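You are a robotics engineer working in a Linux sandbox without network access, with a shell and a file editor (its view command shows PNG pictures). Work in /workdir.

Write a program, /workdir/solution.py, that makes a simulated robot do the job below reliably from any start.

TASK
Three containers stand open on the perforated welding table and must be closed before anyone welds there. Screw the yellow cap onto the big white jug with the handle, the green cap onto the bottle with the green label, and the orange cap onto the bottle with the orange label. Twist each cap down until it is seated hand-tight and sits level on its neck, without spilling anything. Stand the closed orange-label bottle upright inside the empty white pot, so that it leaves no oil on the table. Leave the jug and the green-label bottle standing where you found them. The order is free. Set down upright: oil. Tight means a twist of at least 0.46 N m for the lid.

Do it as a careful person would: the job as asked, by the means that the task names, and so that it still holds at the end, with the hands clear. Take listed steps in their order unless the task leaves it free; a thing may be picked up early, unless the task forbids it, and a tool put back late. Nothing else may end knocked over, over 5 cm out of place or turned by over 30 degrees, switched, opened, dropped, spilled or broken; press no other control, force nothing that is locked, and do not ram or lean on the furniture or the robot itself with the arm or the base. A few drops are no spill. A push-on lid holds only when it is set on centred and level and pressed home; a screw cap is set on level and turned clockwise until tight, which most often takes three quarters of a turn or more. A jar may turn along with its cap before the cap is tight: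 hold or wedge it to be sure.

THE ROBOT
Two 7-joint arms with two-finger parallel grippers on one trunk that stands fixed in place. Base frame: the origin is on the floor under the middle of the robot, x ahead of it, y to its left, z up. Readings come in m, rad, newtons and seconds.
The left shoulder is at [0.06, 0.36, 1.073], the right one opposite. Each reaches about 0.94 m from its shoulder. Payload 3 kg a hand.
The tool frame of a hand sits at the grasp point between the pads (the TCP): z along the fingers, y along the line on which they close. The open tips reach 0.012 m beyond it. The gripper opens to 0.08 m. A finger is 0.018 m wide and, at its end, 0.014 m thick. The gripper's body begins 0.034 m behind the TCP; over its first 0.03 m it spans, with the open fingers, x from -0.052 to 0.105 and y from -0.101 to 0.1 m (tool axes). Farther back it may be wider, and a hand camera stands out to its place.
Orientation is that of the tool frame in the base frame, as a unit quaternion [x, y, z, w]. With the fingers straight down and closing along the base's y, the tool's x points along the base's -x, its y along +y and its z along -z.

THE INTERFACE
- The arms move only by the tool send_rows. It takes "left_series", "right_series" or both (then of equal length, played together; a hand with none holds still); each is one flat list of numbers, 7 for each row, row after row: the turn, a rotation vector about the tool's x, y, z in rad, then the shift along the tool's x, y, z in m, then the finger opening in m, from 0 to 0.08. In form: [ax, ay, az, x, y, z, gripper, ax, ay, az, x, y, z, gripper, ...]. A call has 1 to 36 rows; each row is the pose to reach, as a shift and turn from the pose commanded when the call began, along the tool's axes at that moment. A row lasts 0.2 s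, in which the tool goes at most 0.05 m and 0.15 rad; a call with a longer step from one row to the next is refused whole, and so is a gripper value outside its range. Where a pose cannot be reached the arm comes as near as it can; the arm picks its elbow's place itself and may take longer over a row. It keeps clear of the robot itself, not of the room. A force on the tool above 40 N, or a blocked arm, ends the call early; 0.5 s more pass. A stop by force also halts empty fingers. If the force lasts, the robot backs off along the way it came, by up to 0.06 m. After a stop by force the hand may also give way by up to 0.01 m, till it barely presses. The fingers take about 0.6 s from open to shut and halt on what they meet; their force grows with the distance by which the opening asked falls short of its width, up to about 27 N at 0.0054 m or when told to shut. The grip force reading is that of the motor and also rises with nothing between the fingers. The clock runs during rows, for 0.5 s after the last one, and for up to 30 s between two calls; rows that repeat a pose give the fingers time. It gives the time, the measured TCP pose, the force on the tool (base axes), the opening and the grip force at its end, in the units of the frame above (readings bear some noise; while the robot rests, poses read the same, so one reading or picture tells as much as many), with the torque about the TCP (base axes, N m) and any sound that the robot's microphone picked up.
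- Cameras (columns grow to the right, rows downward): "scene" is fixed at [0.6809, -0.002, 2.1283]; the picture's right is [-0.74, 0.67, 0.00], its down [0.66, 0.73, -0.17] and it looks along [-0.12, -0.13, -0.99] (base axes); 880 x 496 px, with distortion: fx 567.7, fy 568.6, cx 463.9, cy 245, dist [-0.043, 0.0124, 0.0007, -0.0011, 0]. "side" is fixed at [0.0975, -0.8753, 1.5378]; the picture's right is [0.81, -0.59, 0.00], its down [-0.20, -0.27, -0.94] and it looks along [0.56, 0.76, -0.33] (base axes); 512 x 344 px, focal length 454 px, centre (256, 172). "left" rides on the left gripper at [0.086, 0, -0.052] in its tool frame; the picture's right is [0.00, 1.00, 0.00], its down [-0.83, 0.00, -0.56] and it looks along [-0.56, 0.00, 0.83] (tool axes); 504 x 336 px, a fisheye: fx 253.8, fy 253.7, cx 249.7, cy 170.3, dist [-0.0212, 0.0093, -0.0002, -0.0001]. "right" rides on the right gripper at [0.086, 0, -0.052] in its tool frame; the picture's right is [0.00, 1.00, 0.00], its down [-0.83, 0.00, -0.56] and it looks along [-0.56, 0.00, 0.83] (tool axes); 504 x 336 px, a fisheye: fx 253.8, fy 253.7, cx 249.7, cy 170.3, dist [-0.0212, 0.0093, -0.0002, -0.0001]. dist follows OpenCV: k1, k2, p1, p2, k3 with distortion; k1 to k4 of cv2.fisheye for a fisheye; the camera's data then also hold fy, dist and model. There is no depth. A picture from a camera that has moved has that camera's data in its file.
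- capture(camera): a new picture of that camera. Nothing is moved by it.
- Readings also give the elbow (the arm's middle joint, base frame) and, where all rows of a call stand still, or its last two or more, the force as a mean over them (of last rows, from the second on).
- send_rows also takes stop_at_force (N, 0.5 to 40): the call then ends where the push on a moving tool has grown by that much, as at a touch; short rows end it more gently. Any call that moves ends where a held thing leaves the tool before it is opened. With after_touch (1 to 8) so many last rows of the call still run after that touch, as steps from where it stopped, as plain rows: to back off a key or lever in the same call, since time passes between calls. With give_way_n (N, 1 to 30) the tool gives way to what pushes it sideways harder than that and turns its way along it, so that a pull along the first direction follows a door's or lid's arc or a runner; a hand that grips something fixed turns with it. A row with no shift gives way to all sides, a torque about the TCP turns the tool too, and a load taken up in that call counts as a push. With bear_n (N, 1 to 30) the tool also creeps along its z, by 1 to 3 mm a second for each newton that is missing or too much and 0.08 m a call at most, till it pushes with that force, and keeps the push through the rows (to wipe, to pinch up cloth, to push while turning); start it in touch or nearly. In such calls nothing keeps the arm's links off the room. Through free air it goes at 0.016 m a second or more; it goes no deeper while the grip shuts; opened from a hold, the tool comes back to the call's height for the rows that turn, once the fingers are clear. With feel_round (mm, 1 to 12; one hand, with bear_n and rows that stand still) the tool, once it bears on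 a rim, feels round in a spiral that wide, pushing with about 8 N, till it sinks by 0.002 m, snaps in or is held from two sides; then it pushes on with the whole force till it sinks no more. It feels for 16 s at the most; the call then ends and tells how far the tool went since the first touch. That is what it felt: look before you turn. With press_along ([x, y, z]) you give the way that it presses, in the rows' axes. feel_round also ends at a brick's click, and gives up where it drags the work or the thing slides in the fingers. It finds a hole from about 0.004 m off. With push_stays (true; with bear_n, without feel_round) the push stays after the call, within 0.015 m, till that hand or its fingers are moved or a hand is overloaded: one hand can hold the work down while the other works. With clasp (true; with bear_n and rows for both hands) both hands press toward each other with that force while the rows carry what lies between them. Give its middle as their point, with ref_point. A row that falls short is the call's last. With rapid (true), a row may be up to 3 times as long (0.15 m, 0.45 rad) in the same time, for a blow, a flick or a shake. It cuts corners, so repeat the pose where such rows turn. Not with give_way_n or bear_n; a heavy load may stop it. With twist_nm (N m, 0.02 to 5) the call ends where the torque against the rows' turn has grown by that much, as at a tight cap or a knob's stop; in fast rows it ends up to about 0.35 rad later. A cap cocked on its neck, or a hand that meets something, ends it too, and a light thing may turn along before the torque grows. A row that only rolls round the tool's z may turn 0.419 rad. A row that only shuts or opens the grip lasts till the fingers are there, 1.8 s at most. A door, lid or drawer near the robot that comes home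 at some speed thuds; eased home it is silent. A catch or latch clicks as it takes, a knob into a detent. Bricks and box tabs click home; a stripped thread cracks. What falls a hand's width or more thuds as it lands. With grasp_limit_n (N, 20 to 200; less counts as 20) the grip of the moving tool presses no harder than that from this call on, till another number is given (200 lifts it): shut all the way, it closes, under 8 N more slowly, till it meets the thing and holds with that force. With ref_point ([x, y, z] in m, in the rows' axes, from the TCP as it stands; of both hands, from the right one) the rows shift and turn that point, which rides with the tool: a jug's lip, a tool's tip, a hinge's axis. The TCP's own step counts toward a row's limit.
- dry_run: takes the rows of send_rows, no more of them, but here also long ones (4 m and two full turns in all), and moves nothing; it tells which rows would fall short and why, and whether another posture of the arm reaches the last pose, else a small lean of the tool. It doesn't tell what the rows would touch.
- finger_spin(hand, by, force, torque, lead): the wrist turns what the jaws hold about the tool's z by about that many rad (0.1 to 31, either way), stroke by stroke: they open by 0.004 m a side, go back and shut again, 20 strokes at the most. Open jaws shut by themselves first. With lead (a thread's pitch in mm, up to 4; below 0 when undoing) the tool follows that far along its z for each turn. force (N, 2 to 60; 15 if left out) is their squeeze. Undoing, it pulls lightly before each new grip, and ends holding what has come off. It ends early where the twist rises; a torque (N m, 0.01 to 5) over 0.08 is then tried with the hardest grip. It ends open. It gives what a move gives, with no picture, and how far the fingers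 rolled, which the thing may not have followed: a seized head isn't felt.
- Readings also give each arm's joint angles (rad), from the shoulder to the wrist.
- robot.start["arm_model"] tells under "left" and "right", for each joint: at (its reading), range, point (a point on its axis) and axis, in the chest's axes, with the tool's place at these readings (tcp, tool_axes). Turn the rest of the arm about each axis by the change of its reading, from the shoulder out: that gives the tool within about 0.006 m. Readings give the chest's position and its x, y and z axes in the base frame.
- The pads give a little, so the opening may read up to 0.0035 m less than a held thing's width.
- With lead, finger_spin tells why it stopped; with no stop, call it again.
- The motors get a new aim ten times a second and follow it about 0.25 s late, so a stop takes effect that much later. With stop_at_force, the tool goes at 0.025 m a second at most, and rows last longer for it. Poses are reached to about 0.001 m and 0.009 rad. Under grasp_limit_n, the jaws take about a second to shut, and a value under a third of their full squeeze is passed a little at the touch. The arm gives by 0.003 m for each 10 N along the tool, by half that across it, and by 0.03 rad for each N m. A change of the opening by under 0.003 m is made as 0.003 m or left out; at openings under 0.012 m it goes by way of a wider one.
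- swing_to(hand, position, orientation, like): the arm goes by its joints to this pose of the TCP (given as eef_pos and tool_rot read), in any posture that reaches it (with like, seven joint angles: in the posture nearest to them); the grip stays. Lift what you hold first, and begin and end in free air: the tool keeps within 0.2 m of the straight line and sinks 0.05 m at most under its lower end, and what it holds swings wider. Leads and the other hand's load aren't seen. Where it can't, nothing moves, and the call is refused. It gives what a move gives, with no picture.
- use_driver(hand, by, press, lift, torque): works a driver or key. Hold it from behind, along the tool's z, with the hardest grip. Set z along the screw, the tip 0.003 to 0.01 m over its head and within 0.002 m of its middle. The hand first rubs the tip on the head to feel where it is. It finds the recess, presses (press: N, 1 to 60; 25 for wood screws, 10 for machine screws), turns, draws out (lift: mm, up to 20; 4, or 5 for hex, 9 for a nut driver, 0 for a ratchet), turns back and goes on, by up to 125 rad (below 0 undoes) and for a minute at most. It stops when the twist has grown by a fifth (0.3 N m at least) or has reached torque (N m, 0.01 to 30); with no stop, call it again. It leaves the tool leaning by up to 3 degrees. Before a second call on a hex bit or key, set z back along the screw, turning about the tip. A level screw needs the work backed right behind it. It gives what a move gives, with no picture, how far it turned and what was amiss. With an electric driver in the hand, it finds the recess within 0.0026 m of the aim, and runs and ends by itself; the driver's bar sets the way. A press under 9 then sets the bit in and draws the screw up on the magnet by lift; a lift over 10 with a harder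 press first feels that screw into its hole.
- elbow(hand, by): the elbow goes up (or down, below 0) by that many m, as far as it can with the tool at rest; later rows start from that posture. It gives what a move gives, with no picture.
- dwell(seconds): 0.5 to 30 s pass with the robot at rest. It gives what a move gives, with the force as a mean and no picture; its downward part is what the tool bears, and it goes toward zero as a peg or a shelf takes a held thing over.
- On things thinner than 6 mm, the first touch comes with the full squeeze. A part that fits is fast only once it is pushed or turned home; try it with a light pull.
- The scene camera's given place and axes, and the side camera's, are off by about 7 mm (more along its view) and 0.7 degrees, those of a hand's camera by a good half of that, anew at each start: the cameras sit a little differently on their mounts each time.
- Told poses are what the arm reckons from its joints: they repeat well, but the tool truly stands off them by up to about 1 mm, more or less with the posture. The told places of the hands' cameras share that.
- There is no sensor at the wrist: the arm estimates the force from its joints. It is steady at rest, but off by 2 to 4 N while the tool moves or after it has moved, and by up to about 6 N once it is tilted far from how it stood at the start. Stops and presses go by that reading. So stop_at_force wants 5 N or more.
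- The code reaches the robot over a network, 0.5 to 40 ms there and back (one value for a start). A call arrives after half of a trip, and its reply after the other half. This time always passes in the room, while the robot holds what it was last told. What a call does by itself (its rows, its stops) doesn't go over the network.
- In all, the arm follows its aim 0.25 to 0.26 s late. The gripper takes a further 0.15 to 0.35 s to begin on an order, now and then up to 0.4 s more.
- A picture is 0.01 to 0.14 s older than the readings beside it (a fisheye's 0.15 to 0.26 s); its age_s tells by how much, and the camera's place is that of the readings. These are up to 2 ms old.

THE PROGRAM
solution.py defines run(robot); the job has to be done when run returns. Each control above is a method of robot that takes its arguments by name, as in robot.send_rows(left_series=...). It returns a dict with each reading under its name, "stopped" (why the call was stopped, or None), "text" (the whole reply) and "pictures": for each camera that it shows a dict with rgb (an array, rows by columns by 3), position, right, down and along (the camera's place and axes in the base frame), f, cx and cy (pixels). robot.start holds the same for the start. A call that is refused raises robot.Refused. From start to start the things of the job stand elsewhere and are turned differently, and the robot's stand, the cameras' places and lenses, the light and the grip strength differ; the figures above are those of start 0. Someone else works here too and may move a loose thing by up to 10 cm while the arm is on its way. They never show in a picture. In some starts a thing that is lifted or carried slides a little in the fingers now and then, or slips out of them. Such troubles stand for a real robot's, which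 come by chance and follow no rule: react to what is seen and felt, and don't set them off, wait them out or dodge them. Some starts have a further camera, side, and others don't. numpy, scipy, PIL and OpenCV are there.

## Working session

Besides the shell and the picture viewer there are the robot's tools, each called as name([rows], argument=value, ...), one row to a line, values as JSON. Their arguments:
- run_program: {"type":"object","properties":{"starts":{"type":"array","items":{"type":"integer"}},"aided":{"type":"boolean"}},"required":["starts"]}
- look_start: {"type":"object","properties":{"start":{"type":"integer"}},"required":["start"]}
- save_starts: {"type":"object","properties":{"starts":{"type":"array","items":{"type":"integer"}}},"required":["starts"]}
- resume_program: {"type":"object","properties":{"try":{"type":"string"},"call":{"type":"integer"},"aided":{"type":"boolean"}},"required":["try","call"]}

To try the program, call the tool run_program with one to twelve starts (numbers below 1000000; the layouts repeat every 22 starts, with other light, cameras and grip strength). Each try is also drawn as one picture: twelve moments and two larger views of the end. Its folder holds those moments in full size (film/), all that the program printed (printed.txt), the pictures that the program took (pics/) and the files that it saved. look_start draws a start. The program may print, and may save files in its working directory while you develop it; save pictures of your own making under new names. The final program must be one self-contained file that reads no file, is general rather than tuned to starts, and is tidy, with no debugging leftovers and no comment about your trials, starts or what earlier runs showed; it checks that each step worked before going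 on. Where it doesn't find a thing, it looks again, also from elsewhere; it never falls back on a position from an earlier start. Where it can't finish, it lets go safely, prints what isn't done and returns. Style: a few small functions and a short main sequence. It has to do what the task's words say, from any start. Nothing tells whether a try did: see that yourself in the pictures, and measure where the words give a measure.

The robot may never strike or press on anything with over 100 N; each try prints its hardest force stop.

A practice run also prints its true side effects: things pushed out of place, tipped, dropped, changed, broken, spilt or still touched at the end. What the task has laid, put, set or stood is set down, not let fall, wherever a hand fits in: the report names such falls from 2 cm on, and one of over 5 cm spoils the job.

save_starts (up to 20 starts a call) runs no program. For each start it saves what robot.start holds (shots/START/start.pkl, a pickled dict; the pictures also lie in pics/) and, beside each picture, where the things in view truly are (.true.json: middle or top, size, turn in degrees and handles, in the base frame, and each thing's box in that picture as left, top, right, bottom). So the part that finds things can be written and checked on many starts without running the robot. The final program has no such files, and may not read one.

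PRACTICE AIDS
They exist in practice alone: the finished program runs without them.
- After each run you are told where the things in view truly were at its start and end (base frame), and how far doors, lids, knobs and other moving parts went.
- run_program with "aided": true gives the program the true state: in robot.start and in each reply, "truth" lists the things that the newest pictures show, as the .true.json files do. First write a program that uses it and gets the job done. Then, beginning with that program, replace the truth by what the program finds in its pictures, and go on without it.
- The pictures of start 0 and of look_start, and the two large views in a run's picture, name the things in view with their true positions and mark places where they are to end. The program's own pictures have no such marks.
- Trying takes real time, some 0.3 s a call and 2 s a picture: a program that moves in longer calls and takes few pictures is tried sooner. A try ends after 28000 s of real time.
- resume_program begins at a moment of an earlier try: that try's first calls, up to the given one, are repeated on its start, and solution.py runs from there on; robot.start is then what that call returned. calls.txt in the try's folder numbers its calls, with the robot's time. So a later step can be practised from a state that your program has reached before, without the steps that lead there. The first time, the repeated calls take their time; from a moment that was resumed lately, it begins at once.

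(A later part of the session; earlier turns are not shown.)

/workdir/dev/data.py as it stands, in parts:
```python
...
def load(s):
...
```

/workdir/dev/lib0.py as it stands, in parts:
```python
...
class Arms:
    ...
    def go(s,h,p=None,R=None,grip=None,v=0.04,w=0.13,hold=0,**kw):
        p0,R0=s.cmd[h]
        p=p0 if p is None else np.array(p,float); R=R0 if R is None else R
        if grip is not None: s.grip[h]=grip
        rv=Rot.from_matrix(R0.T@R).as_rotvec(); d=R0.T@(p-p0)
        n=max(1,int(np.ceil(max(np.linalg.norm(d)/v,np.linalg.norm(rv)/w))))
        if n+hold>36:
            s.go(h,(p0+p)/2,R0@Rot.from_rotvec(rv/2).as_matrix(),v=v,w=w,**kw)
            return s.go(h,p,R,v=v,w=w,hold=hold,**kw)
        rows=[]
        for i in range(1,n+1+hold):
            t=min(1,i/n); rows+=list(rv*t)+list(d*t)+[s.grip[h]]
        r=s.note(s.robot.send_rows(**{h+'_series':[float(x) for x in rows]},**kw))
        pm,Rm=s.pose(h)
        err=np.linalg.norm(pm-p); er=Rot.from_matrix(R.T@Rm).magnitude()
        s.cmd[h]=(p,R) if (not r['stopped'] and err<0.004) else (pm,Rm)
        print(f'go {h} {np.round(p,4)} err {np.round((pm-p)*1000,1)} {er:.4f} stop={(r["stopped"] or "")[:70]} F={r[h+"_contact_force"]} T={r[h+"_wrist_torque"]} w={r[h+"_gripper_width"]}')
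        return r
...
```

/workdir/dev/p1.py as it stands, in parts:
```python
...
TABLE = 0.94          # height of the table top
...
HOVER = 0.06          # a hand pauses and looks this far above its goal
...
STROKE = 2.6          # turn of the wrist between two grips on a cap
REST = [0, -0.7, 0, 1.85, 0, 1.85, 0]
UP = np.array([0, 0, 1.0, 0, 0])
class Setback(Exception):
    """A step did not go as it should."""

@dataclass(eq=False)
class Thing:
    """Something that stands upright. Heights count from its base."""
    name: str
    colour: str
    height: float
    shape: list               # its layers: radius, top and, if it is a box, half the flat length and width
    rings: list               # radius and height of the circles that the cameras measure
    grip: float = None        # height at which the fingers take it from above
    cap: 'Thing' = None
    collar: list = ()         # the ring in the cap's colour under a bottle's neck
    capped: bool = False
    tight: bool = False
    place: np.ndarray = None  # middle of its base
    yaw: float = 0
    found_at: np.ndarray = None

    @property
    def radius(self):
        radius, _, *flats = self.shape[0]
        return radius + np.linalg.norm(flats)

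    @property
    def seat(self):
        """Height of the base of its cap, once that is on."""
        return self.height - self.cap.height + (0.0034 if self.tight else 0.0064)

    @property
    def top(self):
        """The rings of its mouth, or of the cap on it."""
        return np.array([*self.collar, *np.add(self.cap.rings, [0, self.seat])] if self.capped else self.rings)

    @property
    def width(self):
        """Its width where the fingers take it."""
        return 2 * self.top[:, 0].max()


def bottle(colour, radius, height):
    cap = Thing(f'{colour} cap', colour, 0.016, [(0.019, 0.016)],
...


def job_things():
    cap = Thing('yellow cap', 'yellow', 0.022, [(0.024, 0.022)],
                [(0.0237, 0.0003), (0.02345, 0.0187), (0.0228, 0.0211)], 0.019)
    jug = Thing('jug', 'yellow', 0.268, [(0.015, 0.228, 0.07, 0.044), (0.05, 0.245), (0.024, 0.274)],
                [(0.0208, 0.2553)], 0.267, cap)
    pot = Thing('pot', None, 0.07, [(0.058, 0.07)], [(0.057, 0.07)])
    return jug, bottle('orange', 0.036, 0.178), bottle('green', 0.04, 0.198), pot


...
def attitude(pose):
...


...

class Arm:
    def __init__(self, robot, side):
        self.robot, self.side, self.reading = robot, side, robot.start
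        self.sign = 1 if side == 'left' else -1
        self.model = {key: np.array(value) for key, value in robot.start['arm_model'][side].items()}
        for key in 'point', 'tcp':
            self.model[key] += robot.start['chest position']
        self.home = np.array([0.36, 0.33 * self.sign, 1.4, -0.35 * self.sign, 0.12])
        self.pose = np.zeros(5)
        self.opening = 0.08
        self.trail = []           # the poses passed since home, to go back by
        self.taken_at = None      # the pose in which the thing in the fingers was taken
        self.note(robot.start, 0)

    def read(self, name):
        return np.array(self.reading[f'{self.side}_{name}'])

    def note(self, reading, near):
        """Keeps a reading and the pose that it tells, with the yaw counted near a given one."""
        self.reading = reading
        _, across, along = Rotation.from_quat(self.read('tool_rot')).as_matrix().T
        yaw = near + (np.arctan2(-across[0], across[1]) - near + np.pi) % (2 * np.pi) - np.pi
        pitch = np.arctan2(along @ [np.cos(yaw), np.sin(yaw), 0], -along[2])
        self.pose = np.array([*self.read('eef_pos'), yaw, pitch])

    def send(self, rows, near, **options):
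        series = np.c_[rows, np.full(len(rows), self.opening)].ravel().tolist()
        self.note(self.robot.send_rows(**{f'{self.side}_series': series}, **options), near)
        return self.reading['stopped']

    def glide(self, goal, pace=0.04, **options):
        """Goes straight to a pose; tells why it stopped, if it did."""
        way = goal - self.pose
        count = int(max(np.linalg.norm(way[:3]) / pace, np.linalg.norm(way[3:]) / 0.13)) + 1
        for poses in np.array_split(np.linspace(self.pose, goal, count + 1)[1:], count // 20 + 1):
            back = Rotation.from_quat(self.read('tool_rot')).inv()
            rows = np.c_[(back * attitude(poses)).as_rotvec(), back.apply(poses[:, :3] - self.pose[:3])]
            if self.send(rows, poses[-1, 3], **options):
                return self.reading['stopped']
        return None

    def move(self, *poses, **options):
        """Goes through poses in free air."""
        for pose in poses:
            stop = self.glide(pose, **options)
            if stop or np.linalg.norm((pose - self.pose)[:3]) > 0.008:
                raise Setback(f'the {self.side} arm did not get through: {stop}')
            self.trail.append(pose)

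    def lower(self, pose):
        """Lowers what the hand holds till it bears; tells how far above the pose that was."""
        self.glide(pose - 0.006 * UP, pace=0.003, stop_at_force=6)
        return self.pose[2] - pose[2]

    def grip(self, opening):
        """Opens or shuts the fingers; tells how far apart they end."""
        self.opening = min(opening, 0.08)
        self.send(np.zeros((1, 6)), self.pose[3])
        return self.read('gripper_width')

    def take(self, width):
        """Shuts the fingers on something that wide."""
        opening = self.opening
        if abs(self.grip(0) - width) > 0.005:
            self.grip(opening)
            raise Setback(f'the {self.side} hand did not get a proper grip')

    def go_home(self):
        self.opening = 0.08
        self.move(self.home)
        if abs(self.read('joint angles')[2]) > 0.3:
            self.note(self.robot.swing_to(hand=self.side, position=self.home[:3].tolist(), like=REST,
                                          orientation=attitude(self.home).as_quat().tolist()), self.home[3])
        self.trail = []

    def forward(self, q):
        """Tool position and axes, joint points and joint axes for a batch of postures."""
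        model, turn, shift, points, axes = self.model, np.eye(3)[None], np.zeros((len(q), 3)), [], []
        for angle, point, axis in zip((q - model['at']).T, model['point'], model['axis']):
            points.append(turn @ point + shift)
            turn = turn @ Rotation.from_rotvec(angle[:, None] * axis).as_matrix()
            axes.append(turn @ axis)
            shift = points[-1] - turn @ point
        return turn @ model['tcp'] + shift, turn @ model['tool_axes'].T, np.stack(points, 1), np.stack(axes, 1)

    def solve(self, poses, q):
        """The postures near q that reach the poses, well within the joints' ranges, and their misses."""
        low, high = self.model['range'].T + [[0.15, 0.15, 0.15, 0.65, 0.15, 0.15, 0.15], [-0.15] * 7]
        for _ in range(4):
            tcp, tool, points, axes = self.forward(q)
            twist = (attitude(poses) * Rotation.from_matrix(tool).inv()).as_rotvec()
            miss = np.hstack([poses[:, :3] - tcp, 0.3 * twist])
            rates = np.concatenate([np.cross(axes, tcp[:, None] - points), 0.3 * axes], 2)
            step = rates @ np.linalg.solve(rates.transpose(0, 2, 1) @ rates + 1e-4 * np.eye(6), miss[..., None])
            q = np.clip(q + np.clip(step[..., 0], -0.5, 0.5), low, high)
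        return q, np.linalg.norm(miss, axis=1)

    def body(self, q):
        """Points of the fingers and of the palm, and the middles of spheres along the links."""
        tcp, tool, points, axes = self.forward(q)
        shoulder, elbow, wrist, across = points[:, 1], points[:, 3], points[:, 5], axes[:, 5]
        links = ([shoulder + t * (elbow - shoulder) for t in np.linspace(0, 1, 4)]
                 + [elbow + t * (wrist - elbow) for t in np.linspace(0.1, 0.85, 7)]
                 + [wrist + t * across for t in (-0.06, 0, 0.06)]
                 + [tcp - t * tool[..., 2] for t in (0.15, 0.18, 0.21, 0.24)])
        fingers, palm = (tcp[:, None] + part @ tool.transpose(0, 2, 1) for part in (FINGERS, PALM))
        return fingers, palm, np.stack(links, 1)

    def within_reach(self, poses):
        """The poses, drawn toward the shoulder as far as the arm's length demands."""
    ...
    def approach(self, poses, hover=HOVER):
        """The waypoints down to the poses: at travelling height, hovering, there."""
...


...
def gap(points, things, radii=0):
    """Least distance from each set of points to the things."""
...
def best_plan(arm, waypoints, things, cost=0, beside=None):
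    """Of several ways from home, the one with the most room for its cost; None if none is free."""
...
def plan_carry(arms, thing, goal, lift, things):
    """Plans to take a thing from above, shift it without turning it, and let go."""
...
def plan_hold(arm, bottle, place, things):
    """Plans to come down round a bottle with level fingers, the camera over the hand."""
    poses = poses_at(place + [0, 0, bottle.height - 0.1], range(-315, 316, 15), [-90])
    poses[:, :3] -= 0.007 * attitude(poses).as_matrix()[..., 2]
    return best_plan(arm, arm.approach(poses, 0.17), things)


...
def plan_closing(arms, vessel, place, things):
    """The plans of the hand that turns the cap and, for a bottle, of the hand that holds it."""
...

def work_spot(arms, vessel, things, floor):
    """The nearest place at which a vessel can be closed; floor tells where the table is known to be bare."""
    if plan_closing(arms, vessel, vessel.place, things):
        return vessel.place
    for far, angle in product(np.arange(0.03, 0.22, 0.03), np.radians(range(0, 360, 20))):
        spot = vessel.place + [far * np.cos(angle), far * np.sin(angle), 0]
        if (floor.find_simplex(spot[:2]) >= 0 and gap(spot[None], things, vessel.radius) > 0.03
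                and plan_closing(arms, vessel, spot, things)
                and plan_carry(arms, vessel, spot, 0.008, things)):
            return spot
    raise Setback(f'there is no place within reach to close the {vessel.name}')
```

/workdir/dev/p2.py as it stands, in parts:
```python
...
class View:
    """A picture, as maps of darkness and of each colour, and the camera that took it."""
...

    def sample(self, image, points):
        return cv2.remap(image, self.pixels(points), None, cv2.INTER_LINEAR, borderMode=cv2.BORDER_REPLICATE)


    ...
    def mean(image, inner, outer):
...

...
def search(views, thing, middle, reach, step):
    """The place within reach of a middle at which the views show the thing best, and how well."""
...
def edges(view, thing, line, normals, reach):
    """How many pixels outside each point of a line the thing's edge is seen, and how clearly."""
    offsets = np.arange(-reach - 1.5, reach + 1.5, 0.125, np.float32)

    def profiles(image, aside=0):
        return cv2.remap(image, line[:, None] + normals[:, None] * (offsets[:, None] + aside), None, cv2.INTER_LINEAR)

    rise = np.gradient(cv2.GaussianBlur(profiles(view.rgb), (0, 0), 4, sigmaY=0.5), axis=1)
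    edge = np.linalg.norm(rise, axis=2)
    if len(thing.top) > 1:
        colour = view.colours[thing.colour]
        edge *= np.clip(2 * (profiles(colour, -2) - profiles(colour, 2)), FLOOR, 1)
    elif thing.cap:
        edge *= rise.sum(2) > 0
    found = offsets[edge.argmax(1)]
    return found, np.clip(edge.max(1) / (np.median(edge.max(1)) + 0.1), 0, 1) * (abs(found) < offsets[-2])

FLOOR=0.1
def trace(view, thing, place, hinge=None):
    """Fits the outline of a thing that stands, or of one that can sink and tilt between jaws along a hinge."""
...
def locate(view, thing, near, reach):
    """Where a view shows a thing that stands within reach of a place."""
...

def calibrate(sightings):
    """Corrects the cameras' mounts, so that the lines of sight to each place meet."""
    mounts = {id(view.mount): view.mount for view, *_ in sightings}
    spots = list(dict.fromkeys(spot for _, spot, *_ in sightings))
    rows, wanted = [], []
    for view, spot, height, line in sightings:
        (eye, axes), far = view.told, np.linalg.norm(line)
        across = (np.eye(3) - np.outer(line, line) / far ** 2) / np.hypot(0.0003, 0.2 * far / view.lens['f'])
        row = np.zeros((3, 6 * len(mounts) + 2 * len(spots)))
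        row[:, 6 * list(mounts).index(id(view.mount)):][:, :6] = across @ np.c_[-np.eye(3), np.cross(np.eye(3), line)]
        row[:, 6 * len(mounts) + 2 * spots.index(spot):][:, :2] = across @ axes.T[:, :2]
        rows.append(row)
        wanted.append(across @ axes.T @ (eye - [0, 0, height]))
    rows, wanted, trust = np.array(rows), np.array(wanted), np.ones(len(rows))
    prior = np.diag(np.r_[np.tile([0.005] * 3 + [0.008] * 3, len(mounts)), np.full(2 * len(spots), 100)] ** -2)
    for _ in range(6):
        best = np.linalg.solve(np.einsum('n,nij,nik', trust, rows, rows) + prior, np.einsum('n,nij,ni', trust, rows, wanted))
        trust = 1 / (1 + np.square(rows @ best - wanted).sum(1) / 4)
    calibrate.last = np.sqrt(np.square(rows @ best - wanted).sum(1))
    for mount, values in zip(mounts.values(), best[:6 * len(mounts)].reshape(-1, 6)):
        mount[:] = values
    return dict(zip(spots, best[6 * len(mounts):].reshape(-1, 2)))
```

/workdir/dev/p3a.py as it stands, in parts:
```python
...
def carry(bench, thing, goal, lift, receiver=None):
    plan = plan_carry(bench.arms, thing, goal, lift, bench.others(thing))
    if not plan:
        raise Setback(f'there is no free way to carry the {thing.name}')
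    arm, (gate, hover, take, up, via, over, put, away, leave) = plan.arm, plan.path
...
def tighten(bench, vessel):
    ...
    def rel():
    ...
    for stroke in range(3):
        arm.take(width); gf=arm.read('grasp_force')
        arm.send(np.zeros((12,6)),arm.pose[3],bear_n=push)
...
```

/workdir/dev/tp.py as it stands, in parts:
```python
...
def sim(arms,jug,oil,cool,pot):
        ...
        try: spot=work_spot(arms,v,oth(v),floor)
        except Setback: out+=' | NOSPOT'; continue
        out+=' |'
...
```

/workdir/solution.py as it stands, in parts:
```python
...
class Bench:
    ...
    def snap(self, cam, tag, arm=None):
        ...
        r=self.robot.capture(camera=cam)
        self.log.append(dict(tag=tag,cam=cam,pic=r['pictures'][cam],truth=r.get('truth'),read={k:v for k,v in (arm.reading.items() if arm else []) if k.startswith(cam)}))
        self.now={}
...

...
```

```bash
cd /workdir/dev && python3 - <<'E'
s=open('p1.py').read()
s=s.replace("[(0.0208, 0.2553)]","[(0.0208, 0.2558)]")
s=s.replace("""    yaw: float = 0
    found_at: np.ndarray = None
""","""    yaw: float = 0
    was_at: np.ndarray = None  # where it stood before the robot shifted it
    was_yaw: float = 0         # how it was turned before the robot twisted its cap
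""")
a=s.index('class Arm:'); b=s.index('    def forward(self')
s=s[:a]+'''class Arm:
    def __init__(self, robot, side):
        self.robot, self.side, self.reading = robot, side, robot.start
        self.sign = 1 if side == 'left' else -1
        self.model = {key: np.array(value) for key, value in robot.start['arm_model'][side].items()}
        for key in 'point', 'tcp':
            self.model[key] += robot.start['chest position']
        self.home = np.array([0.36, 0.33 * self.sign, 1.4, -0.35 * self.sign, 0.12])
        self.pose = np.zeros(5)
        self.opening = 0.08
        self.trail = []           # the poses passed since home, to go back by
        self.taken_at = None      # the pose in which the thing that it carries was taken
        self.note(robot.start, 0)

    def read(self, name):
        return np.array(self.reading[f'{self.side}_{name}'])

    def note(self, reading, near):
        """Keeps a reading and the pose that it tells, with the yaw counted near a given one."""
        self.reading = reading
        _, across, along = Rotation.from_quat(self.read('tool_rot')).as_matrix().T
        yaw = near + (np.arctan2(-across[0], across[1]) - near + np.pi) % (2 * np.pi) - np.pi
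        pitch = np.arctan2(along @ [np.cos(yaw), np.sin(yaw), 0], -along[2])
        self.pose = np.array([*self.read('eef_pos'), yaw, pitch])

    def settle(self):
        self.note(self.robot.dwell(seconds=0.5), self.pose[3])

    def send(self, rows, near=None, **options):
        """Plays rows of turns and shifts along the tool's axes; tells why they stopped, if they did."""
        series = np.c_[rows, np.full(len(rows), self.opening)].ravel().tolist()
        reading = self.robot.send_rows(**{f'{self.side}_series': series}, **options)
        self.note(reading, self.pose[3] if near is None else near)
        return reading['stopped']

    def glide(self, goal, pace=0.04, **options):
        """Goes straight to a pose; tells why it stopped, if it did."""
        way = goal - self.pose
        count = int(max(np.linalg.norm(way[:3]) / pace, np.linalg.norm(way[3:]) / 0.13)) + 1
        for poses in np.array_split(np.linspace(self.pose, goal, count + 1)[1:], count // 20 + 1):
            back = Rotation.from_quat(self.read('tool_rot')).inv()
            rows = np.c_[(back * attitude(poses)).as_rotvec(), back.apply(poses[:, :3] - self.pose[:3])]
            if self.send(rows, poses[-1, 3], **options):
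                return self.reading['stopped']
        return None

    def move(self, *poses, **options):
        """Goes through poses in free air."""
        for pose in poses:
            stop = self.glide(pose, **options)
            if stop or np.linalg.norm((pose - self.pose)[:3]) > 0.008:
                raise Setback(f'the {self.side} arm did not get through: {stop}')
            self.trail.append(pose)

    def lower(self, pose):
        """Lowers what the hand holds till it bears; tells how far above the pose that was."""
        self.settle()
        self.glide(pose - 0.005 * UP, pace=0.003, stop_at_force=6)
        return self.pose[2] - pose[2]

    def grip(self, opening):
        """Opens or shuts the fingers; tells how far apart they end."""
        self.opening = min(opening, 0.08)
        self.send(np.zeros((1, 6)))
        return self.read('gripper_width')

    def take(self, width):
        """Shuts the fingers on something that wide."""
        if abs(self.grip(0) - width) > 0.005:
            raise Setback(f'the {self.side} hand did not get a proper grip')

    def let_go(self):
        if not self.opening:
            self.grip(self.read('gripper_width') + 0.016)
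        self.taken_at = None

    def holds(self):
        return not self.opening and self.read('gripper_width') > 0.01

    def withdraw(self):
        """Goes home the way it came, and on that way puts back what it still carries."""
        self.settle()
        if self.taken_at is not None and not self.holds():
            self.taken_at, self.trail = None, list(self.approach(self.pose[None])[0])
        while self.taken_at is not None and self.trail[-1] is not self.taken_at:
            self.glide(self.trail.pop())
        if self.taken_at is not None:
            self.lower(self.trail.pop())
        self.let_go()
        while self.trail:
            self.glide(self.trail.pop())
        self.opening = 0.08
        self.go_home()

    def go_home(self):
        self.move(self.home)
        if abs(self.read('joint angles')[2]) > 0.3:
            self.note(self.robot.swing_to(hand=self.side, position=self.home[:3].tolist(), like=REST,
                                          orientation=attitude(self.home).as_quat().tolist()), self.home[3])
        self.trail = []

'''+s[b:]
s=s.replace('''    return best_plan(arm, arm.approach(poses, 0.17), things)''','''    gate, hover, _ = arm.approach(poses, 0.17)
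    return best_plan(arm, [gate + [0, 0, 0, 0, 0.8], hover, poses], things)''')
a=s.index('def work_spot(')
s=s[:a]+'''def free_spots(thing, things, floor):
    """Places for a thing, its own first and then ever farther; floor tells where the table is known to be bare."""
    yield thing.place
    for far, angle in product(np.arange(0.03, 0.22, 0.03), np.radians(range(0, 360, 20))):
        spot = thing.place + [far * np.cos(angle), far * np.sin(angle), 0]
        if floor.find_simplex(spot[:2]) >= 0 and gap(spot[None], things, thing.radius) > 0.03:
            yield spot
'''
open('p1.py','w').write(s)

s=open('p2.py').read()
s=s.replace("FLOOR, 1)","0.1, 1)").replace("FLOOR=0.1\n","\n")
s=s.replace('''def calibrate(''','''def box_yaw(views, thing):
    """The turn of a box-shaped thing, to within half a turn, from the edges of its foot and its shoulders."""
    radius, _, length, width = thing.shape[0]
    along, yaws = np.linspace(-0.9, 0.9, 12), np.radians(np.arange(0, 180, 2))
    half = np.r_[length + radius + 1j * width * along, length * along + 1j * (width + radius)]
    turns = np.exp(1j * yaws)[:, None]
    spots, normals, score = np.r_[half, -half] * turns, np.repeat([1, 1j, -1, -1j], 12) * turns, 0
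    for view, height in product(views, (0, 0.12, 0.21)):
        inner, outer = (thing.place + np.dstack([side.real, side.imag, np.full(side.shape, height)])
                        for side in (spots - 0.003 * normals, spots + 0.003 * normals))
        contrast = np.linalg.norm(view.sample(view.rgb, inner) - view.sample(view.rgb, outer), axis=2)
        facing = ((outer - inner) * (view.camera[0] - outer)).sum(2) > 0
        score += (np.minimum(contrast, 30) * view.sample(view.clear, outer) * (~facing / 2 if height else facing)).sum(1)
    return yaws[score.argmax()]


def calibrate(''')
a=s.index('def calibrate(')
s=s[:a]+'''@dataclass
class Sighting:
    """A line of sight, in a camera's own axes, to a spot at a known height."""
    spot: object
    height: float
    line: np.ndarray
    noise: float
    told: tuple
    mount: np.ndarray


def sighting(view, spot, point):
    line = (point - view.camera[0]) @ view.camera[1]
    return Sighting(spot, point[2], line, np.hypot(0.0003, 0.2 * np.linalg.norm(line) / view.lens['f']), view.told, view.mount)


def calibrate(sightings):
    """Corrects the cameras' mounts, so that the lines of sight to each spot meet; gives where they do."""
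    mounts = {id(seen.mount): seen.mount for seen in sightings}
    spots = list(dict.fromkeys(seen.spot for seen in sightings))
    rows, wanted = [], []
    for seen in sightings:
        (eye, axes), line = seen.told, seen.line
        across = (np.eye(3) - np.outer(line, line) / (line @ line)) / seen.noise
        row = np.zeros((3, 6 * len(mounts) + 2 * len(spots)))
        row[:, 6 * list(mounts).index(id(seen.mount)):][:, :6] = across @ np.c_[-np.eye(3), np.cross(np.eye(3), line)]
        row[:, 6 * len(mounts) + 2 * spots.index(seen.spot):][:, :2] = across @ axes.T[:, :2]
        rows.append(row)
        wanted.append(across @ axes.T @ (eye - [0, 0, seen.height]))
    rows, wanted, trust = np.array(rows), np.array(wanted), np.ones(len(rows))
    prior = np.diag(np.r_[np.tile([0.005] * 3 + [0.008] * 3, len(mounts)), np.full(2 * len(spots), 100)] ** -2)
    for _ in range(6):
        weighted = (rows * trust[:, None, None]).reshape(-1, len(prior)).T
        best = np.linalg.solve(weighted @ rows.reshape(-1, len(prior)) + prior, weighted @ wanted.ravel())
        trust = 1 / (1 + np.square(rows @ best - wanted).sum(1) / 4)
    for mount, values in zip(mounts.values(), best[:6 * len(mounts)].reshape(-1, 6)):
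        mount[:] = values
    return dict(zip(spots, best[6 * len(mounts):].reshape(-1, 2)))
'''
s=s.replace('''    def sample(self, image, points):''','''    def shows(self, point):
        """Whether a point lies in the picture and is seen steeply enough to be measured."""
        ray = self.camera[0] - point
        return self.sample(self.clear, point[None, None])[0, 0] > 0 and ray[2] > 0.55 * np.linalg.norm(ray)

    def sample(self, image, points):''')
open('p2.py','w').write(s)
E
cat > p3.py <<'E'


# ---------------------------------------------------------------- the bench

FIELD = np.array([0.6, -0.07, TABLE]), (0.3, 0.66)    # middle and reach of the table within the arms' range
LOOKOUTS = np.array([[[0.54, 0.44, 1.39, -1.4, -0.3], [0.58, 0.26, 1.36, -0.2, -0.1], [0.56, 0.02, 1.33, 1.2, -0.45]],
                     [[0.66, 0.46, 1.36, -0.8, -0.3], [0.66, 0.1, 1.35, -0.5, -0.2], [0.48, 0.14, 1.36, -0.1, -0.35]]])


class Bench:
    """The robot, and what it knows of the things on the table."""

    def __init__(self, robot):
        self.robot, self.arms = robot, [Arm(robot, 'left'), Arm(robot, 'right')]
        self.jug, self.oil, self.coolant, self.pot = job_things()
        self.vessels = [self.jug, self.oil, self.coolant]
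        self.mounts = {camera: np.zeros(6) for camera in ('scene', 'left', 'right')}
        self.sightings, self.floor = [], None

    def things(self):
        return [*(vessel.cap for vessel in self.vessels if not vessel.capped), self.pot, *self.vessels[::-1]]

    def others(self, *some):
        return [thing for thing in self.things() if thing not in some and thing.place is not None]

    def look(self, arm=None):
        camera = arm.side if arm else 'scene'
        if arm:
            arm.settle()
        return View(self.robot.capture(camera=camera)['pictures'][camera], self.mounts[camera])

    def tour(self, lookouts):
        views = [self.look()]
        for arm in self.arms:
            views.append(self.look(arm))
            for pose in lookouts * [1, arm.sign, 1, arm.sign, 1]:
                arm.move(pose)
                views.append(self.look(arm))
            arm.go_home()
        return views

    def find(self, thing, views):
        """Looks for a thing all over the table, and notes where at least two views show it."""
        place, score = search(views, thing, *FIELD, 0.003)
        spot, middle, seen = object(), [0, 0, thing.top[:, 1].mean()], []
        for view in views:
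            if view.shows(place + middle):
                fit = locate(view, thing, place, 0.01 if view.mount.any() else 0.03)
                if fit.share > 0.5:
                    seen.append(sighting(view, spot, fit.place + middle))
        LOG('find', thing, score=score, n=len(seen), place=place)
        thing.place = None
        if len(seen) > 1 and score > (0.45 if len(thing.top) > 1 else 0.22):
            self.sightings += seen
            thing.place = np.array([*calibrate(self.sightings)[spot], TABLE])

    def survey(self):
        """Finds every thing anew; if one is missing, it looks from other places too."""
        views = []
        for lookouts in LOOKOUTS:
            views += self.tour(lookouts)
            for vessel in self.vessels:
                vessel.capped = True
                LOG('capped', vessel, on=search(views, vessel, *FIELD, 0.003)[1], off=search(views, vessel.cap, *FIELD, 0.003)[1])
                vessel.capped = search(views, vessel, *FIELD, 0.003)[1] > search(views, vessel.cap, *FIELD, 0.003)[1]
                vessel.tight &= vessel.capped
            for thing in self.things():
                self.find(thing, views)
            if self.others() == self.things():
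                break
        if self.jug.place is not None:
            self.jug.yaw = box_yaw(views, self.jug)
        if self.floor is None and len(self.others()) > 2:
            self.floor = Delaunay([thing.place[:2] for thing in self.others()], qhull_options='QJ')
        LOG('survey', self)


def sight(view, thing):
    """Measures a thing from close by; tells how a pose must shift to follow it."""
    fit = locate(view, thing, thing.place, 0.02)
    LOG('sight', thing, fit=fit)
    shift, thing.place = fit.place - thing.place, fit.place
    if fit.share < 0.4 or np.linalg.norm(shift) > 0.013:
        raise Setback(f'the {thing.name} is not where it was')
    return np.r_[shift, 0, 0]


# ---------------------------------------------------------------- steps

STEP = 0.12           # turn of the wrist between two readings of the torque
NUDGES = 0.001 * np.array([[0, 0], [0, 0], [1, 0], [-1, 0], [0, 1], [0, -1], [2, 0], [-2, 0]])


def fetch(bench, thing, goal, lift):
    """Takes a thing from above and brings it over a goal. Gives the arm, and the poses there and away."""
    plan = plan_carry(bench.arms, thing, goal, lift, bench.others(thing))
    if not plan:
        raise Setback(f'there is no free way to carry the {thing.name}')
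    arm, (gate, hover, take, up, via, over, put, away, leave) = plan.arm, plan.path
    LOG('fetch', thing, arm=arm.side, pose=np.degrees(take[3:]))
    arm.opening = thing.width + 0.02
    arm.move(gate, hover)
    shift = sight(bench.look(arm), thing)
    arm.move(take + shift + 0.028 * UP)
    arm.move(take + shift, stop_at_force=8)
    arm.take(thing.width)
    arm.taken_at = arm.trail[-1] = arm.pose
    arm.move(up + shift, via, over)
    return arm, put - 0.02 * UP, [leave, away]


def leave(arm, way_out):
    """Lets go of a thing that stands, and goes home."""
    if not arm.holds():
        raise Setback(f'something slipped out of the {arm.side} hand')
    arm.let_go()
    arm.trail = [*way_out, arm.pose + 0.025 * UP]
    arm.withdraw()


def carry(bench, bottle, goal, lift):
    arm, put, way_out = fetch(bench, bottle, goal, lift)
    if lift > 0.05: bench.look(arm); bench.look(); bench.look(bench.arms[arm.sign > 0])
    high = arm.lower(put)
    LOG('lowered', bottle, high=high)
    if high > 0.011:
        raise Setback(f'the {bottle.name} did not come down all the way')
    leave(arm, way_out)
    bottle.place = goal


def seating_pose(view, arm, cap, goal):
    """The pose that brings the cap level to a goal, however it has slid between the fingers."""
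    turn, middle = attitude(arm.pose), [0, 0, cap.top[:, 1].mean()]
    carried = (turn * attitude(arm.taken_at).inv()).apply(cap.place + middle - arm.taken_at[:3])
    hinge = turn.apply([0, 1, 0])
    fit = trace(view, cap, arm.pose[:3] + carried - middle, hinge)
    LOG('inhand', cap, fit=fit, slide=fit.place - (arm.pose[:3] + carried - middle))
    if fit.share < 0.35:
        raise Setback(f'the {cap.name} sits badly in the fingers')
    offset = Rotation.from_rotvec(-fit.tilt * hinge).apply(arm.pose[:3] - fit.place - middle)
    return np.r_[goal + middle + offset, arm.pose[3], arm.pose[4] + fit.tilt]


def put_cap_on(bench, vessel):
    """Sets the cap on the neck; where it meets the rim, it is lifted and aimed anew."""
    seat = [0, 0, vessel.seat]
    arm, _, way_out = fetch(bench, vessel.cap, vessel.place + seat, HOVER)
    for nudge in NUDGES:
        view = bench.look(arm)
        sight(view, vessel)
        aside = Rotation.from_euler('z', arm.pose[3]).apply([*nudge, 0])
        pose = seating_pose(view, arm, vessel.cap, vessel.place + seat + aside)
        arm.move(pose + 0.024 * UP)
        high = arm.lower(pose)
        LOG('lowered', vessel.cap, high=high, miss=(arm.pose - pose)[:2], force=arm.read('contact_force'))
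        if high < 0.003:
            leave(arm, way_out)
            vessel.capped = True
            return
        arm.move(pose + 0.024 * UP, pose + HOVER * UP)
    raise Setback(f'the {vessel.cap.name} does not go onto the neck')


def hold_bottle(bench, plan, bottle):
    arm, (lookout, hover, pose) = plan.arm, plan.path
    arm.move(lookout)
    shift = sight(bench.look(arm), bottle)
    arm.move(hover + shift)
    arm.move(pose + shift + 0.125 * UP, pose + shift + 0.075 * UP, pace=0.02)
    arm.move(pose + shift, stop_at_force=8)
    arm.take(2 * bottle.radius - 0.002)
    LOG('hold', bottle, arm=arm.side, width=arm.read('gripper_width'), force=arm.read('contact_force'))


def reach_cap(bench, plan, vessel):
    """Brings the open fingers round the cap on a vessel; gives that pose."""
    arm, (gate, hover, pose, _) = plan.arm, plan.path
    arm.opening = vessel.width + 0.016
    arm.move(gate, hover)
    sight(bench.look(arm), vessel)
    pose = np.r_[vessel.place + [0, 0, vessel.seat + vessel.cap.grip - 0.002], pose[3:]]
    arm.move(pose + 0.028 * UP)
    arm.move(pose, stop_at_force=8)
    return pose


def turn_a_step(arm, **options):
    """Turns the hand clockwise by a step; tells the torque on it."""
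    if arm.send([[0, 0, STEP, 0, 0, 0]], **options):
        raise Setback(f'the {arm.side} hand was stopped while it turned')
    return arm.read('wrist_torque')[2]


def is_tight(twists):
    """Whether the twist has risen well above what is asked, or has stayed about there."""
    return np.mean(twists[-3:]) > 0.52 or np.mean(twists[-6:]) > 0.44


def screw_down(arm, pose, width, push):
    """Turns the cap, stroke by stroke and bearing down on it, till it is tight."""
    idle, twists = np.mean([turn_a_step(arm) for _ in range(8)]), [0] * 6
    for _ in range(3):
        arm.glide(pose + 0.002 * UP)
        arm.glide(pose)
        arm.take(width)
        arm.send(np.zeros((12, 6)), bear_n=push)
        for _ in range(int(STROKE / STEP)):
            twists.append(turn_a_step(arm, bear_n=push) - idle)
            if is_tight(twists):
                break
        LOG('stroke', arm, idle=idle, twists=twists[6:], force=arm.read('contact_force'), grip=arm.read('grasp_force'), dz=arm.pose[2] - pose[2])
        arm.send([[0, 0, 0, 0, 0, -0.0004 * push]])
        arm.let_go()
        if is_tight(twists):
            return
    raise Setback('the cap does not get tight')


def tighten(bench, vessel):
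    """A bottle is held by the other hand meanwhile; the jug is pressed onto the table."""
    plans = plan_closing(bench.arms, vessel, vessel.place, bench.others(vessel))
    if not plans:
        raise Setback(f'the {vessel.name} is out of reach')
    twist, hold = plans
    if hold:
        hold_bottle(bench, hold, vessel)
    screw_down(twist.arm, reach_cap(bench, twist, vessel), vessel.width, 8 if hold else 25)
    vessel.tight = True
    for plan in filter(None, plans):
        plan.arm.withdraw()


def turned_by(jug):
    return (jug.yaw - jug.was_yaw + np.pi / 2) % np.pi - np.pi / 2


def turn_back(bench, jug):
    """Undoes the turn that the jug made along with its cap."""
    plans = plan_closing(bench.arms, jug, jug.place, bench.others(jug))
    if not plans:
        raise Setback('the jug is out of reach')
    arm, pose = plans[0].arm, reach_cap(bench, plans[0], jug)
    arm.move(pose - [0, 0, 0, STROKE / 2, 0])
    arm.take(jug.width)
    arm.glide(arm.pose - [0, 0, 0, turned_by(jug), 0])
    arm.withdraw()


def bring_within_reach(bench, vessel):
    """Shifts a bottle that the two hands cannot work on where it stands."""
    others = bench.others(vessel)
    for spot in free_spots(vessel, others, bench.floor):
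        if plan_closing(bench.arms, vessel, spot, others):
            if spot is vessel.place:
                return
            if vessel.collar and plan_carry(bench.arms, vessel, spot, 0.012, others):
                if vessel.was_at is None:
                    vessel.was_at = vessel.place
                return carry(bench, vessel, spot, 0.012)
    raise Setback(f'there is no place within reach to close the {vessel.name}')


def shortcoming(bench, vessel):
    """What is still amiss with a vessel, if anything."""
    if vessel.place is None:
        return 'was not found'
    if not vessel.tight:
        return 'is not tightly closed'
    if vessel is bench.oil and (bench.pot.place is None or np.linalg.norm(vessel.place - bench.pot.place) > 0.025):
        return 'is not in the pot'
    if vessel is bench.coolant and vessel.was_at is not None and np.linalg.norm(vessel.place - vessel.was_at) > 0.015:
        return 'is not back in its place'
    if vessel is bench.jug and abs(turned_by(vessel)) > 0.33:
        return 'is turned'
    return None


def work_on(bench, vessel):
    """Does what is left to do with a vessel."""
    for thing in vessel, vessel.cap, bench.pot:
        if thing in bench.things() and thing.place is None and (thing is not bench.pot or vessel is bench.oil and vessel.tight):
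            raise Setback(f'the {thing.name} was not found')
    if not vessel.tight:
        bring_within_reach(bench, vessel)
        if not vessel.capped:
            put_cap_on(bench, vessel)
            vessel.was_yaw = vessel.yaw
        tighten(bench, vessel)
    if shortcoming(bench, vessel):
        if vessel is bench.jug:
            turn_back(bench, vessel)
        elif vessel is bench.coolant:
            carry(bench, vessel, vessel.was_at, 0.012)
        elif bench.pot.place is not None:
            carry(bench, vessel, bench.pot.place + [0, 0, 0.004], 0.095)


def run(robot):
    bench = Bench(robot)
    tries = dict.fromkeys(bench.vessels, 0)
    for arm in bench.arms:
        arm.go_home()
    for _ in range(16):
        try:
            bench.survey()
            pending = [vessel for vessel in bench.vessels if shortcoming(bench, vessel) and tries[vessel] < 4]
            if not pending:
                break
            vessel = min(pending, key=tries.get)
            tries[vessel] += 1
            work_on(bench, vessel)
        except (Setback, robot.Refused) as setback:
            print('Setback:', setback)
            for arm in sorted(bench.arms, key=lambda arm: -arm.pose[2]):
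                arm.withdraw()
    for vessel in bench.vessels:
        if shortcoming(bench, vessel):
            print(f'Not done: the {vessel.name} {shortcoming(bench, vessel)}.')
E
cat > dbg.py <<'E'


# ================================================================ development wrapper
import pickle, traceback, time
EVENTS=[]; PICS=[]; STATE={'t':0,'n':0}
def LOG(tag, thing, **kw):
    if tag=='survey':
        kw=dict(places={t.name:t.place for t in thing.things()},yaw=thing.jug.yaw,mounts={k:v.copy() for k,v in thing.mounts.items()},capped=[v.capped for v in thing.vessels])
    for k,v in list(kw.items()):
        if isinstance(v,Fit): kw[k]=dict(v.__dict__)
    EVENTS.append(dict(tag=tag,name=getattr(thing,'name',getattr(thing,'side','')),t=STATE['t'],call=STATE['n'],pic=len(PICS)-1,was=getattr(thing,'place',None),**kw))
class Spy:
    def __init__(s,robot): s.r=robot
    def __getattr__(s,k):
        f=getattr(s.r,k)
        if k in('start','Refused'): return f
        def call(**kw):
            r=f(**kw); STATE['n']+=1; STATE['t']=r.get('time_s',STATE['t'])
            if k=='capture':
                p=dict(r['pictures'][kw['camera']]); p['jpg']=cv2.imencode('.png',p.pop('rgb'))[1]
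                PICS.append(dict(cam=kw['camera'],pic=p,truth=r.get('truth'),read=STATE.get('read'),t=STATE['t']))
            else: STATE['read']={a:b for a,b in r.items() if a.startswith(('left_','right_'))}
            t=r.get('text',''); i=t.lower().find('sound')
            if r.get('stopped') and kw.get('stop_at_force')!=6 or i>=0:
                side='left' if 'left_series' in kw else 'right'
                LOG('stop',None,why=r.get('stopped'),pos=r.get(side+'_eef_pos'),force=r.get(side+'_contact_force'),sound=t[i:i+80] if i>=0 else '')
            return r
        return call
job=run
def run(robot):
    try: (globals().get('experiment') or job)(Spy(robot))
    except Exception: print(traceback.format_exc()[-900:])
    print('t',STATE['t'],'cpu',round(time.process_time()))
    pickle.dump(dict(events=EVENTS,pics=PICS,start={k:v for k,v in robot.start.items() if k!='pictures'}),open('log.pkl','wb'))
E
cat > mk.sh <<'E'
cd /workdir/dev; cat p1.py p2.py p3.py $1 dbg.py > ../solution.py; python3 -m py_compile ../solution.py && wc -l ../solution.py
E
cat > off.py <<'E'
# offline check of the survey on recorded pictures
import data,sys,time
exec(open('p1.py').read()+open('p2.py').read()+open('p3.py').read())
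def LOG(tag,th,**kw):
    if tag=='capped': print('  %s on %.2f off %.2f'%(th.name[0],kw['on'],kw['off']),end='')
class R: pass
for s in map(int,sys.argv[1:]):
    D=data.load(s); T=D['T']; r=R(); r.start=D['start']; b=Bench(r); t0=time.time()
    b.tour=lambda lo:[View(l['pic'],b.mounts[l['cam']]) for l in D['log'][:9]]
    b.survey()
    print('\n',s,' '.join('%5.1f %5.1f |'%tuple((th.place[:2]-T[th.name])*1000) if th.place is not None else 'NONE' for th in b.things()),'yaw %.0f'%((np.degrees(b.jug.yaw-T['jugyaw'])+90)%180-90),'%.1fs'%(time.time()-t0))
E
export OMP_NUM_THREADS=1; (python3 off.py $(seq 44 54) > o1.txt &  python3 off.py $(seq 55 65) > o2.txt; wait); cat o1.txt o2.txt; sh mk.sh; df -h /workdir | tail -1
```

```text
  j on 0.32 off 0.84  o on 0.32 off 0.78  g on 0.12 off 0.83
 44   1.2   1.5 |   1.1   1.2 |   0.8   0.7 |   0.1   1.9 |   1.2   1.5 |   0.7   1.9 |   1.7   2.2 | yaw -2 5.8s
  j on 0.27 off 0.85  o on 0.27 off 0.87  g on 0.25 off 0.85
 45  -0.8  -1.7 |  -1.4  -0.5 |  -1.7  -0.3 |  -1.7   1.2 |  -1.5   0.0 |  -0.7  -0.5 |  -0.0  -1.0 | yaw 2 5.7s
  j on 0.28 off 0.89  o on 0.30 off 0.85  g on 0.16 off 0.83
 46  -0.1  -0.3 |  -0.6  -0.1 |  -0.7  -0.2 |  -1.2  -0.5 |  -0.7   0.3 |  -0.8   0.9 |  -0.0   1.4 | yaw -4 5.9s
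  j on 0.29 off 0.78  o on 0.31 off 0.69  g on 0.12 off 0.69
 47   1.6  -0.9 |   0.9   0.6 |   1.0   0.3 |   0.3   0.8 |   0.6   0.7 |   0.7   0.4 |   0.2   0.2 | yaw 1 6.1s
  j on 0.25 off 0.74  o on 0.30 off 0.72  g on 0.21 off 0.72
 48  -0.4   1.3 |  -0.2   1.9 |  -0.3   1.7 |  -1.1   1.7 |   0.3   1.4 |   0.0   0.6 |  -0.2   0.3 | yaw 3 6.3s
  j on 0.30 off 0.91  o on 0.27 off 0.88  g on 0.28 off 0.87
 49  -0.1  -0.1 |   0.3   0.6 |   0.7   0.6 |   0.3   1.9 |   0.5   0.7 |   0.5   0.6 |   0.2  -0.2 | yaw -5 6.0s
  j on 0.29 off 0.73  o on 0.32 off 0.81  g on 0.14 off 0.77
 50  -1.1  -1.4 |  -1.2  -1.0 |  -1.3  -1.1 |  -1.0  -0.6 |  -1.1  -0.0 |  -0.8  -0.4 |  -0.4  -0.2 | yaw -2 6.0s
  j on 0.33 off 0.92  o on 0.26 off 0.93  g on 0.25 off 0.65
 51  -0.4  -0.3 |  -0.3   0.5 |   0.3   0.0 |  -1.9   1.1 |  -0.5   0.6 |  -0.1  -0.3 |   0.5  -0.6 | yaw 1 6.2s
  j on 0.26 off 0.96  o on 0.32 off 0.94  g on 0.18 off 0.93
 52   1.7  -0.3 |   1.1  -0.4 |   0.4  -0.7 |  -1.5   0.2 |   1.2  -0.3 |   1.4  -0.3 |   1.4  -0.3 | yaw 8 5.9s
  j on 0.34 off 0.81  o on 0.32 off 0.81  g on 0.18 off 0.81
 53  -0.3  -0.8 |  -0.5  -0.7 |  -0.3  -1.0 |  -1.1  -1.6 |  -0.6  -0.7 |  -0.8  -0.8 |  -8.2   1.7 | yaw -2 5.9s
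  j on 0.26 off 0.93  o on 0.23 off 0.89  g on 0.27 off 0.88
 54  -0.5  -0.2 |  -0.4  -0.1 |   0.1  -0.5 |   0.1  -0.5 |   0.6  -0.8 |  -0.7  -0.8 |  -1.8   1.1 | yaw -3 6.1s
  j on 0.38 off 0.93  o on 0.37 off 0.89  g on 0.15 off 0.88
 55  -0.7   0.5 |  -0.8   0.8 |  -1.0   0.4 |  -1.6   1.4 |  -0.3   0.4 |  -0.8   0.5 |  -0.3   0.7 | yaw 2 5.7s
  j on 0.26 off 0.64  o on 0.25 off 0.73  g on 0.24 off 0.72
 56   1.0  -1.5 |   1.1  -1.2 |   1.0  -1.0 |  -1.1  -0.0 |   1.2  -0.6 |   1.0  -0.8 |   1.1  -0.6 | yaw 4 5.6s
  j on 0.20 off 0.93  o on 0.38 off 0.88  g on 0.21 off 0.87
 57  -0.9  -1.4 |  -0.5  -0.7 |   0.1  -0.9 |   0.4  -0.7 |   0.5  -1.4 |  -0.1  -0.9 |  -0.1   0.5 | yaw -4 5.9s
  j on 0.34 off 0.90  o on 0.26 off 0.85  g on 0.28 off 0.87
 58   0.0   0.2 |  -0.1   1.0 |   0.1   0.7 |  -0.1   1.6 |  -0.2   1.3 |   0.1   0.8 |   1.4   1.9 | yaw -2 6.2s
  j on 0.29 off 0.81  o on 0.28 off 0.77  g on 0.22 off 0.76
 59   1.1  -1.0 |   0.7  -0.8 |   0.9  -0.6 |   0.8   0.5 |   1.0  -0.5 |   0.8  -0.6 |  -0.4   0.0 | yaw -8 6.0s
  j on 0.18 off 0.91  o on 0.26 off 0.92  g on 0.20 off 0.91
 60   0.5  -1.0 |  -0.8   1.0 |  -0.5   0.8 |  -1.4   1.4 |  -0.4   0.8 |  -0.4   0.8 |  -0.4   0.9 | yaw 2 6.1s
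  j on 0.31 off 0.85  o on 0.25 off 0.78  g on 0.26 off 0.78
 61  -1.4   0.3 |  -1.1   0.3 |  -0.8  -0.2 |  -1.7   0.0 |  -0.8  -0.4 |  -0.7  -0.3 |  -0.4   0.1 | yaw 0 6.0s
  j on 0.24 off 0.63  o on 0.32 off 0.76  g on 0.18 off 0.84
 62  -1.7  -0.1 |  -1.5  -0.1 |  -0.9  -0.4 |  -1.1  -0.7 |  -0.9  -0.3 |  -1.1  -0.1 |  -1.4   0.8 | yaw 6 6.2s
  j on 0.29 off 0.79  o on 0.26 off 0.76  g on 0.23 off 0.75
 63   1.0  -2.0 |   0.4  -1.1 |   0.4  -0.9 |  -0.4   0.8 |   0.4  -0.3 |   0.5  -0.8 |   0.1  -1.1 | yaw 1 6.0s
  j on 0.37 off 0.90  o on 0.24 off 0.85  g on 0.24 off 0.75
 64   0.3  -0.1 |   0.2   0.2 |  -0.1  -0.1 |  -0.4   1.0 |  -0.3  -0.2 |   0.0   0.1 |   0.2   0.2 | yaw 2 5.8s
  j on 0.24 off 0.58  o on 0.30 off 0.79  g on 0.17 off 0.83
 65  -2.7   2.1 |  -2.3   2.2 |  -1.0   1.5 |  -0.0  -0.2 |  -0.9   1.1 |  -1.7   0.7 |  -3.3   1.8 | yaw -1 5.9s
948 ../solution.py
/dev/vda        252G  2.5G   79G   4% /
```

run_program(starts=[0,5], aided=true)

```text
start 0: the program ran to its end; ended at 641 s after 480 calls; force stops 0; side effects: none; picture: runs/025_start0/film.png
truly, at the start (base frame, m): grease remover jug middle [0.629, -0.417, 1.074], turned 46.0 degrees; coolant concentrate bottle middle [0.649, -0.023, 1.039], turned -102.0 degrees; gear oil bottle middle [0.766, -0.036, 1.029], turned -153.0 degrees; drip pot top [0.667, 0.196, 0.944], turned -113.0 degrees; lid middle [0.55, 0.0, 0.948], turned -90.0 degrees
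truly, at the end (base frame, m): grease remover jug middle [0.629, -0.417, 1.074], turned 46.0 degrees; coolant concentrate bottle middle [0.649, -0.023, 1.039], turned -103.0 degrees; gear oil bottle middle [0.667, 0.2, 1.033], turned -151.0 degrees; lid middle [0.667, 0.2, 1.118], turned -7.0 degrees
Setback: there is no free way to carry the yellow cap
Setback: there is no free way to carry the yellow cap
Setback: there is no free way to carry the yellow cap
Setback: there is no free way to carry the yellow cap
Not done: the jug is not tightly closed.
t 641.1 cpu 50

start 5: the program ran to its end; ended at 742 s after 556 calls; force stops 0; side effects: none; picture: runs/025_start5/film.png
truly, at the start (base frame, m): grease remover jug middle [0.575, -0.492, 1.074], turned -125.0 degrees; coolant concentrate bottle middle [0.592, -0.013, 1.039], turned -157.0 degrees; gear oil bottle middle [0.715, 0.01, 1.029], turned -168.0 degrees; drip pot top [0.554, 0.264, 0.944], turned 104.0 degrees
truly, at the end (base frame, m): grease remover jug middle [0.575, -0.492, 1.074], turned -125.0 degrees; coolant concentrate bottle middle [0.592, -0.014, 1.039], turned -157.0 degrees; gear oil bottle middle [0.553, 0.264, 1.033], turned -166.0 degrees; lid middle [0.553, 0.264, 1.118], turned 6.0 degrees
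truly, parts that move: gas flow knob turns from 0 (shut) to 160 (open) degrees: 80 at the start, 80 to 80 on the way, 80 at the end
Setback: there is no free way to carry the yellow cap
Setback: the left arm did not get through: stopped in row 2 (left hand): the force on the tool changed by as much as was asked; the commanded pose now lies on the row's line, as far along as the tool got
Setback: there is no free way to carry the yellow cap
Setback: the left arm did not get through: stopped in row 2 (left hand): the force on the tool changed by as much as was asked; the commanded pose now lies on the row's line, as far along as the tool got
Setback: there is no free way to carry the yellow cap
Setback: there is no free way to carry the yellow cap
Not done: the jug is not tightly closed.
t 741.9 cpu 63
```

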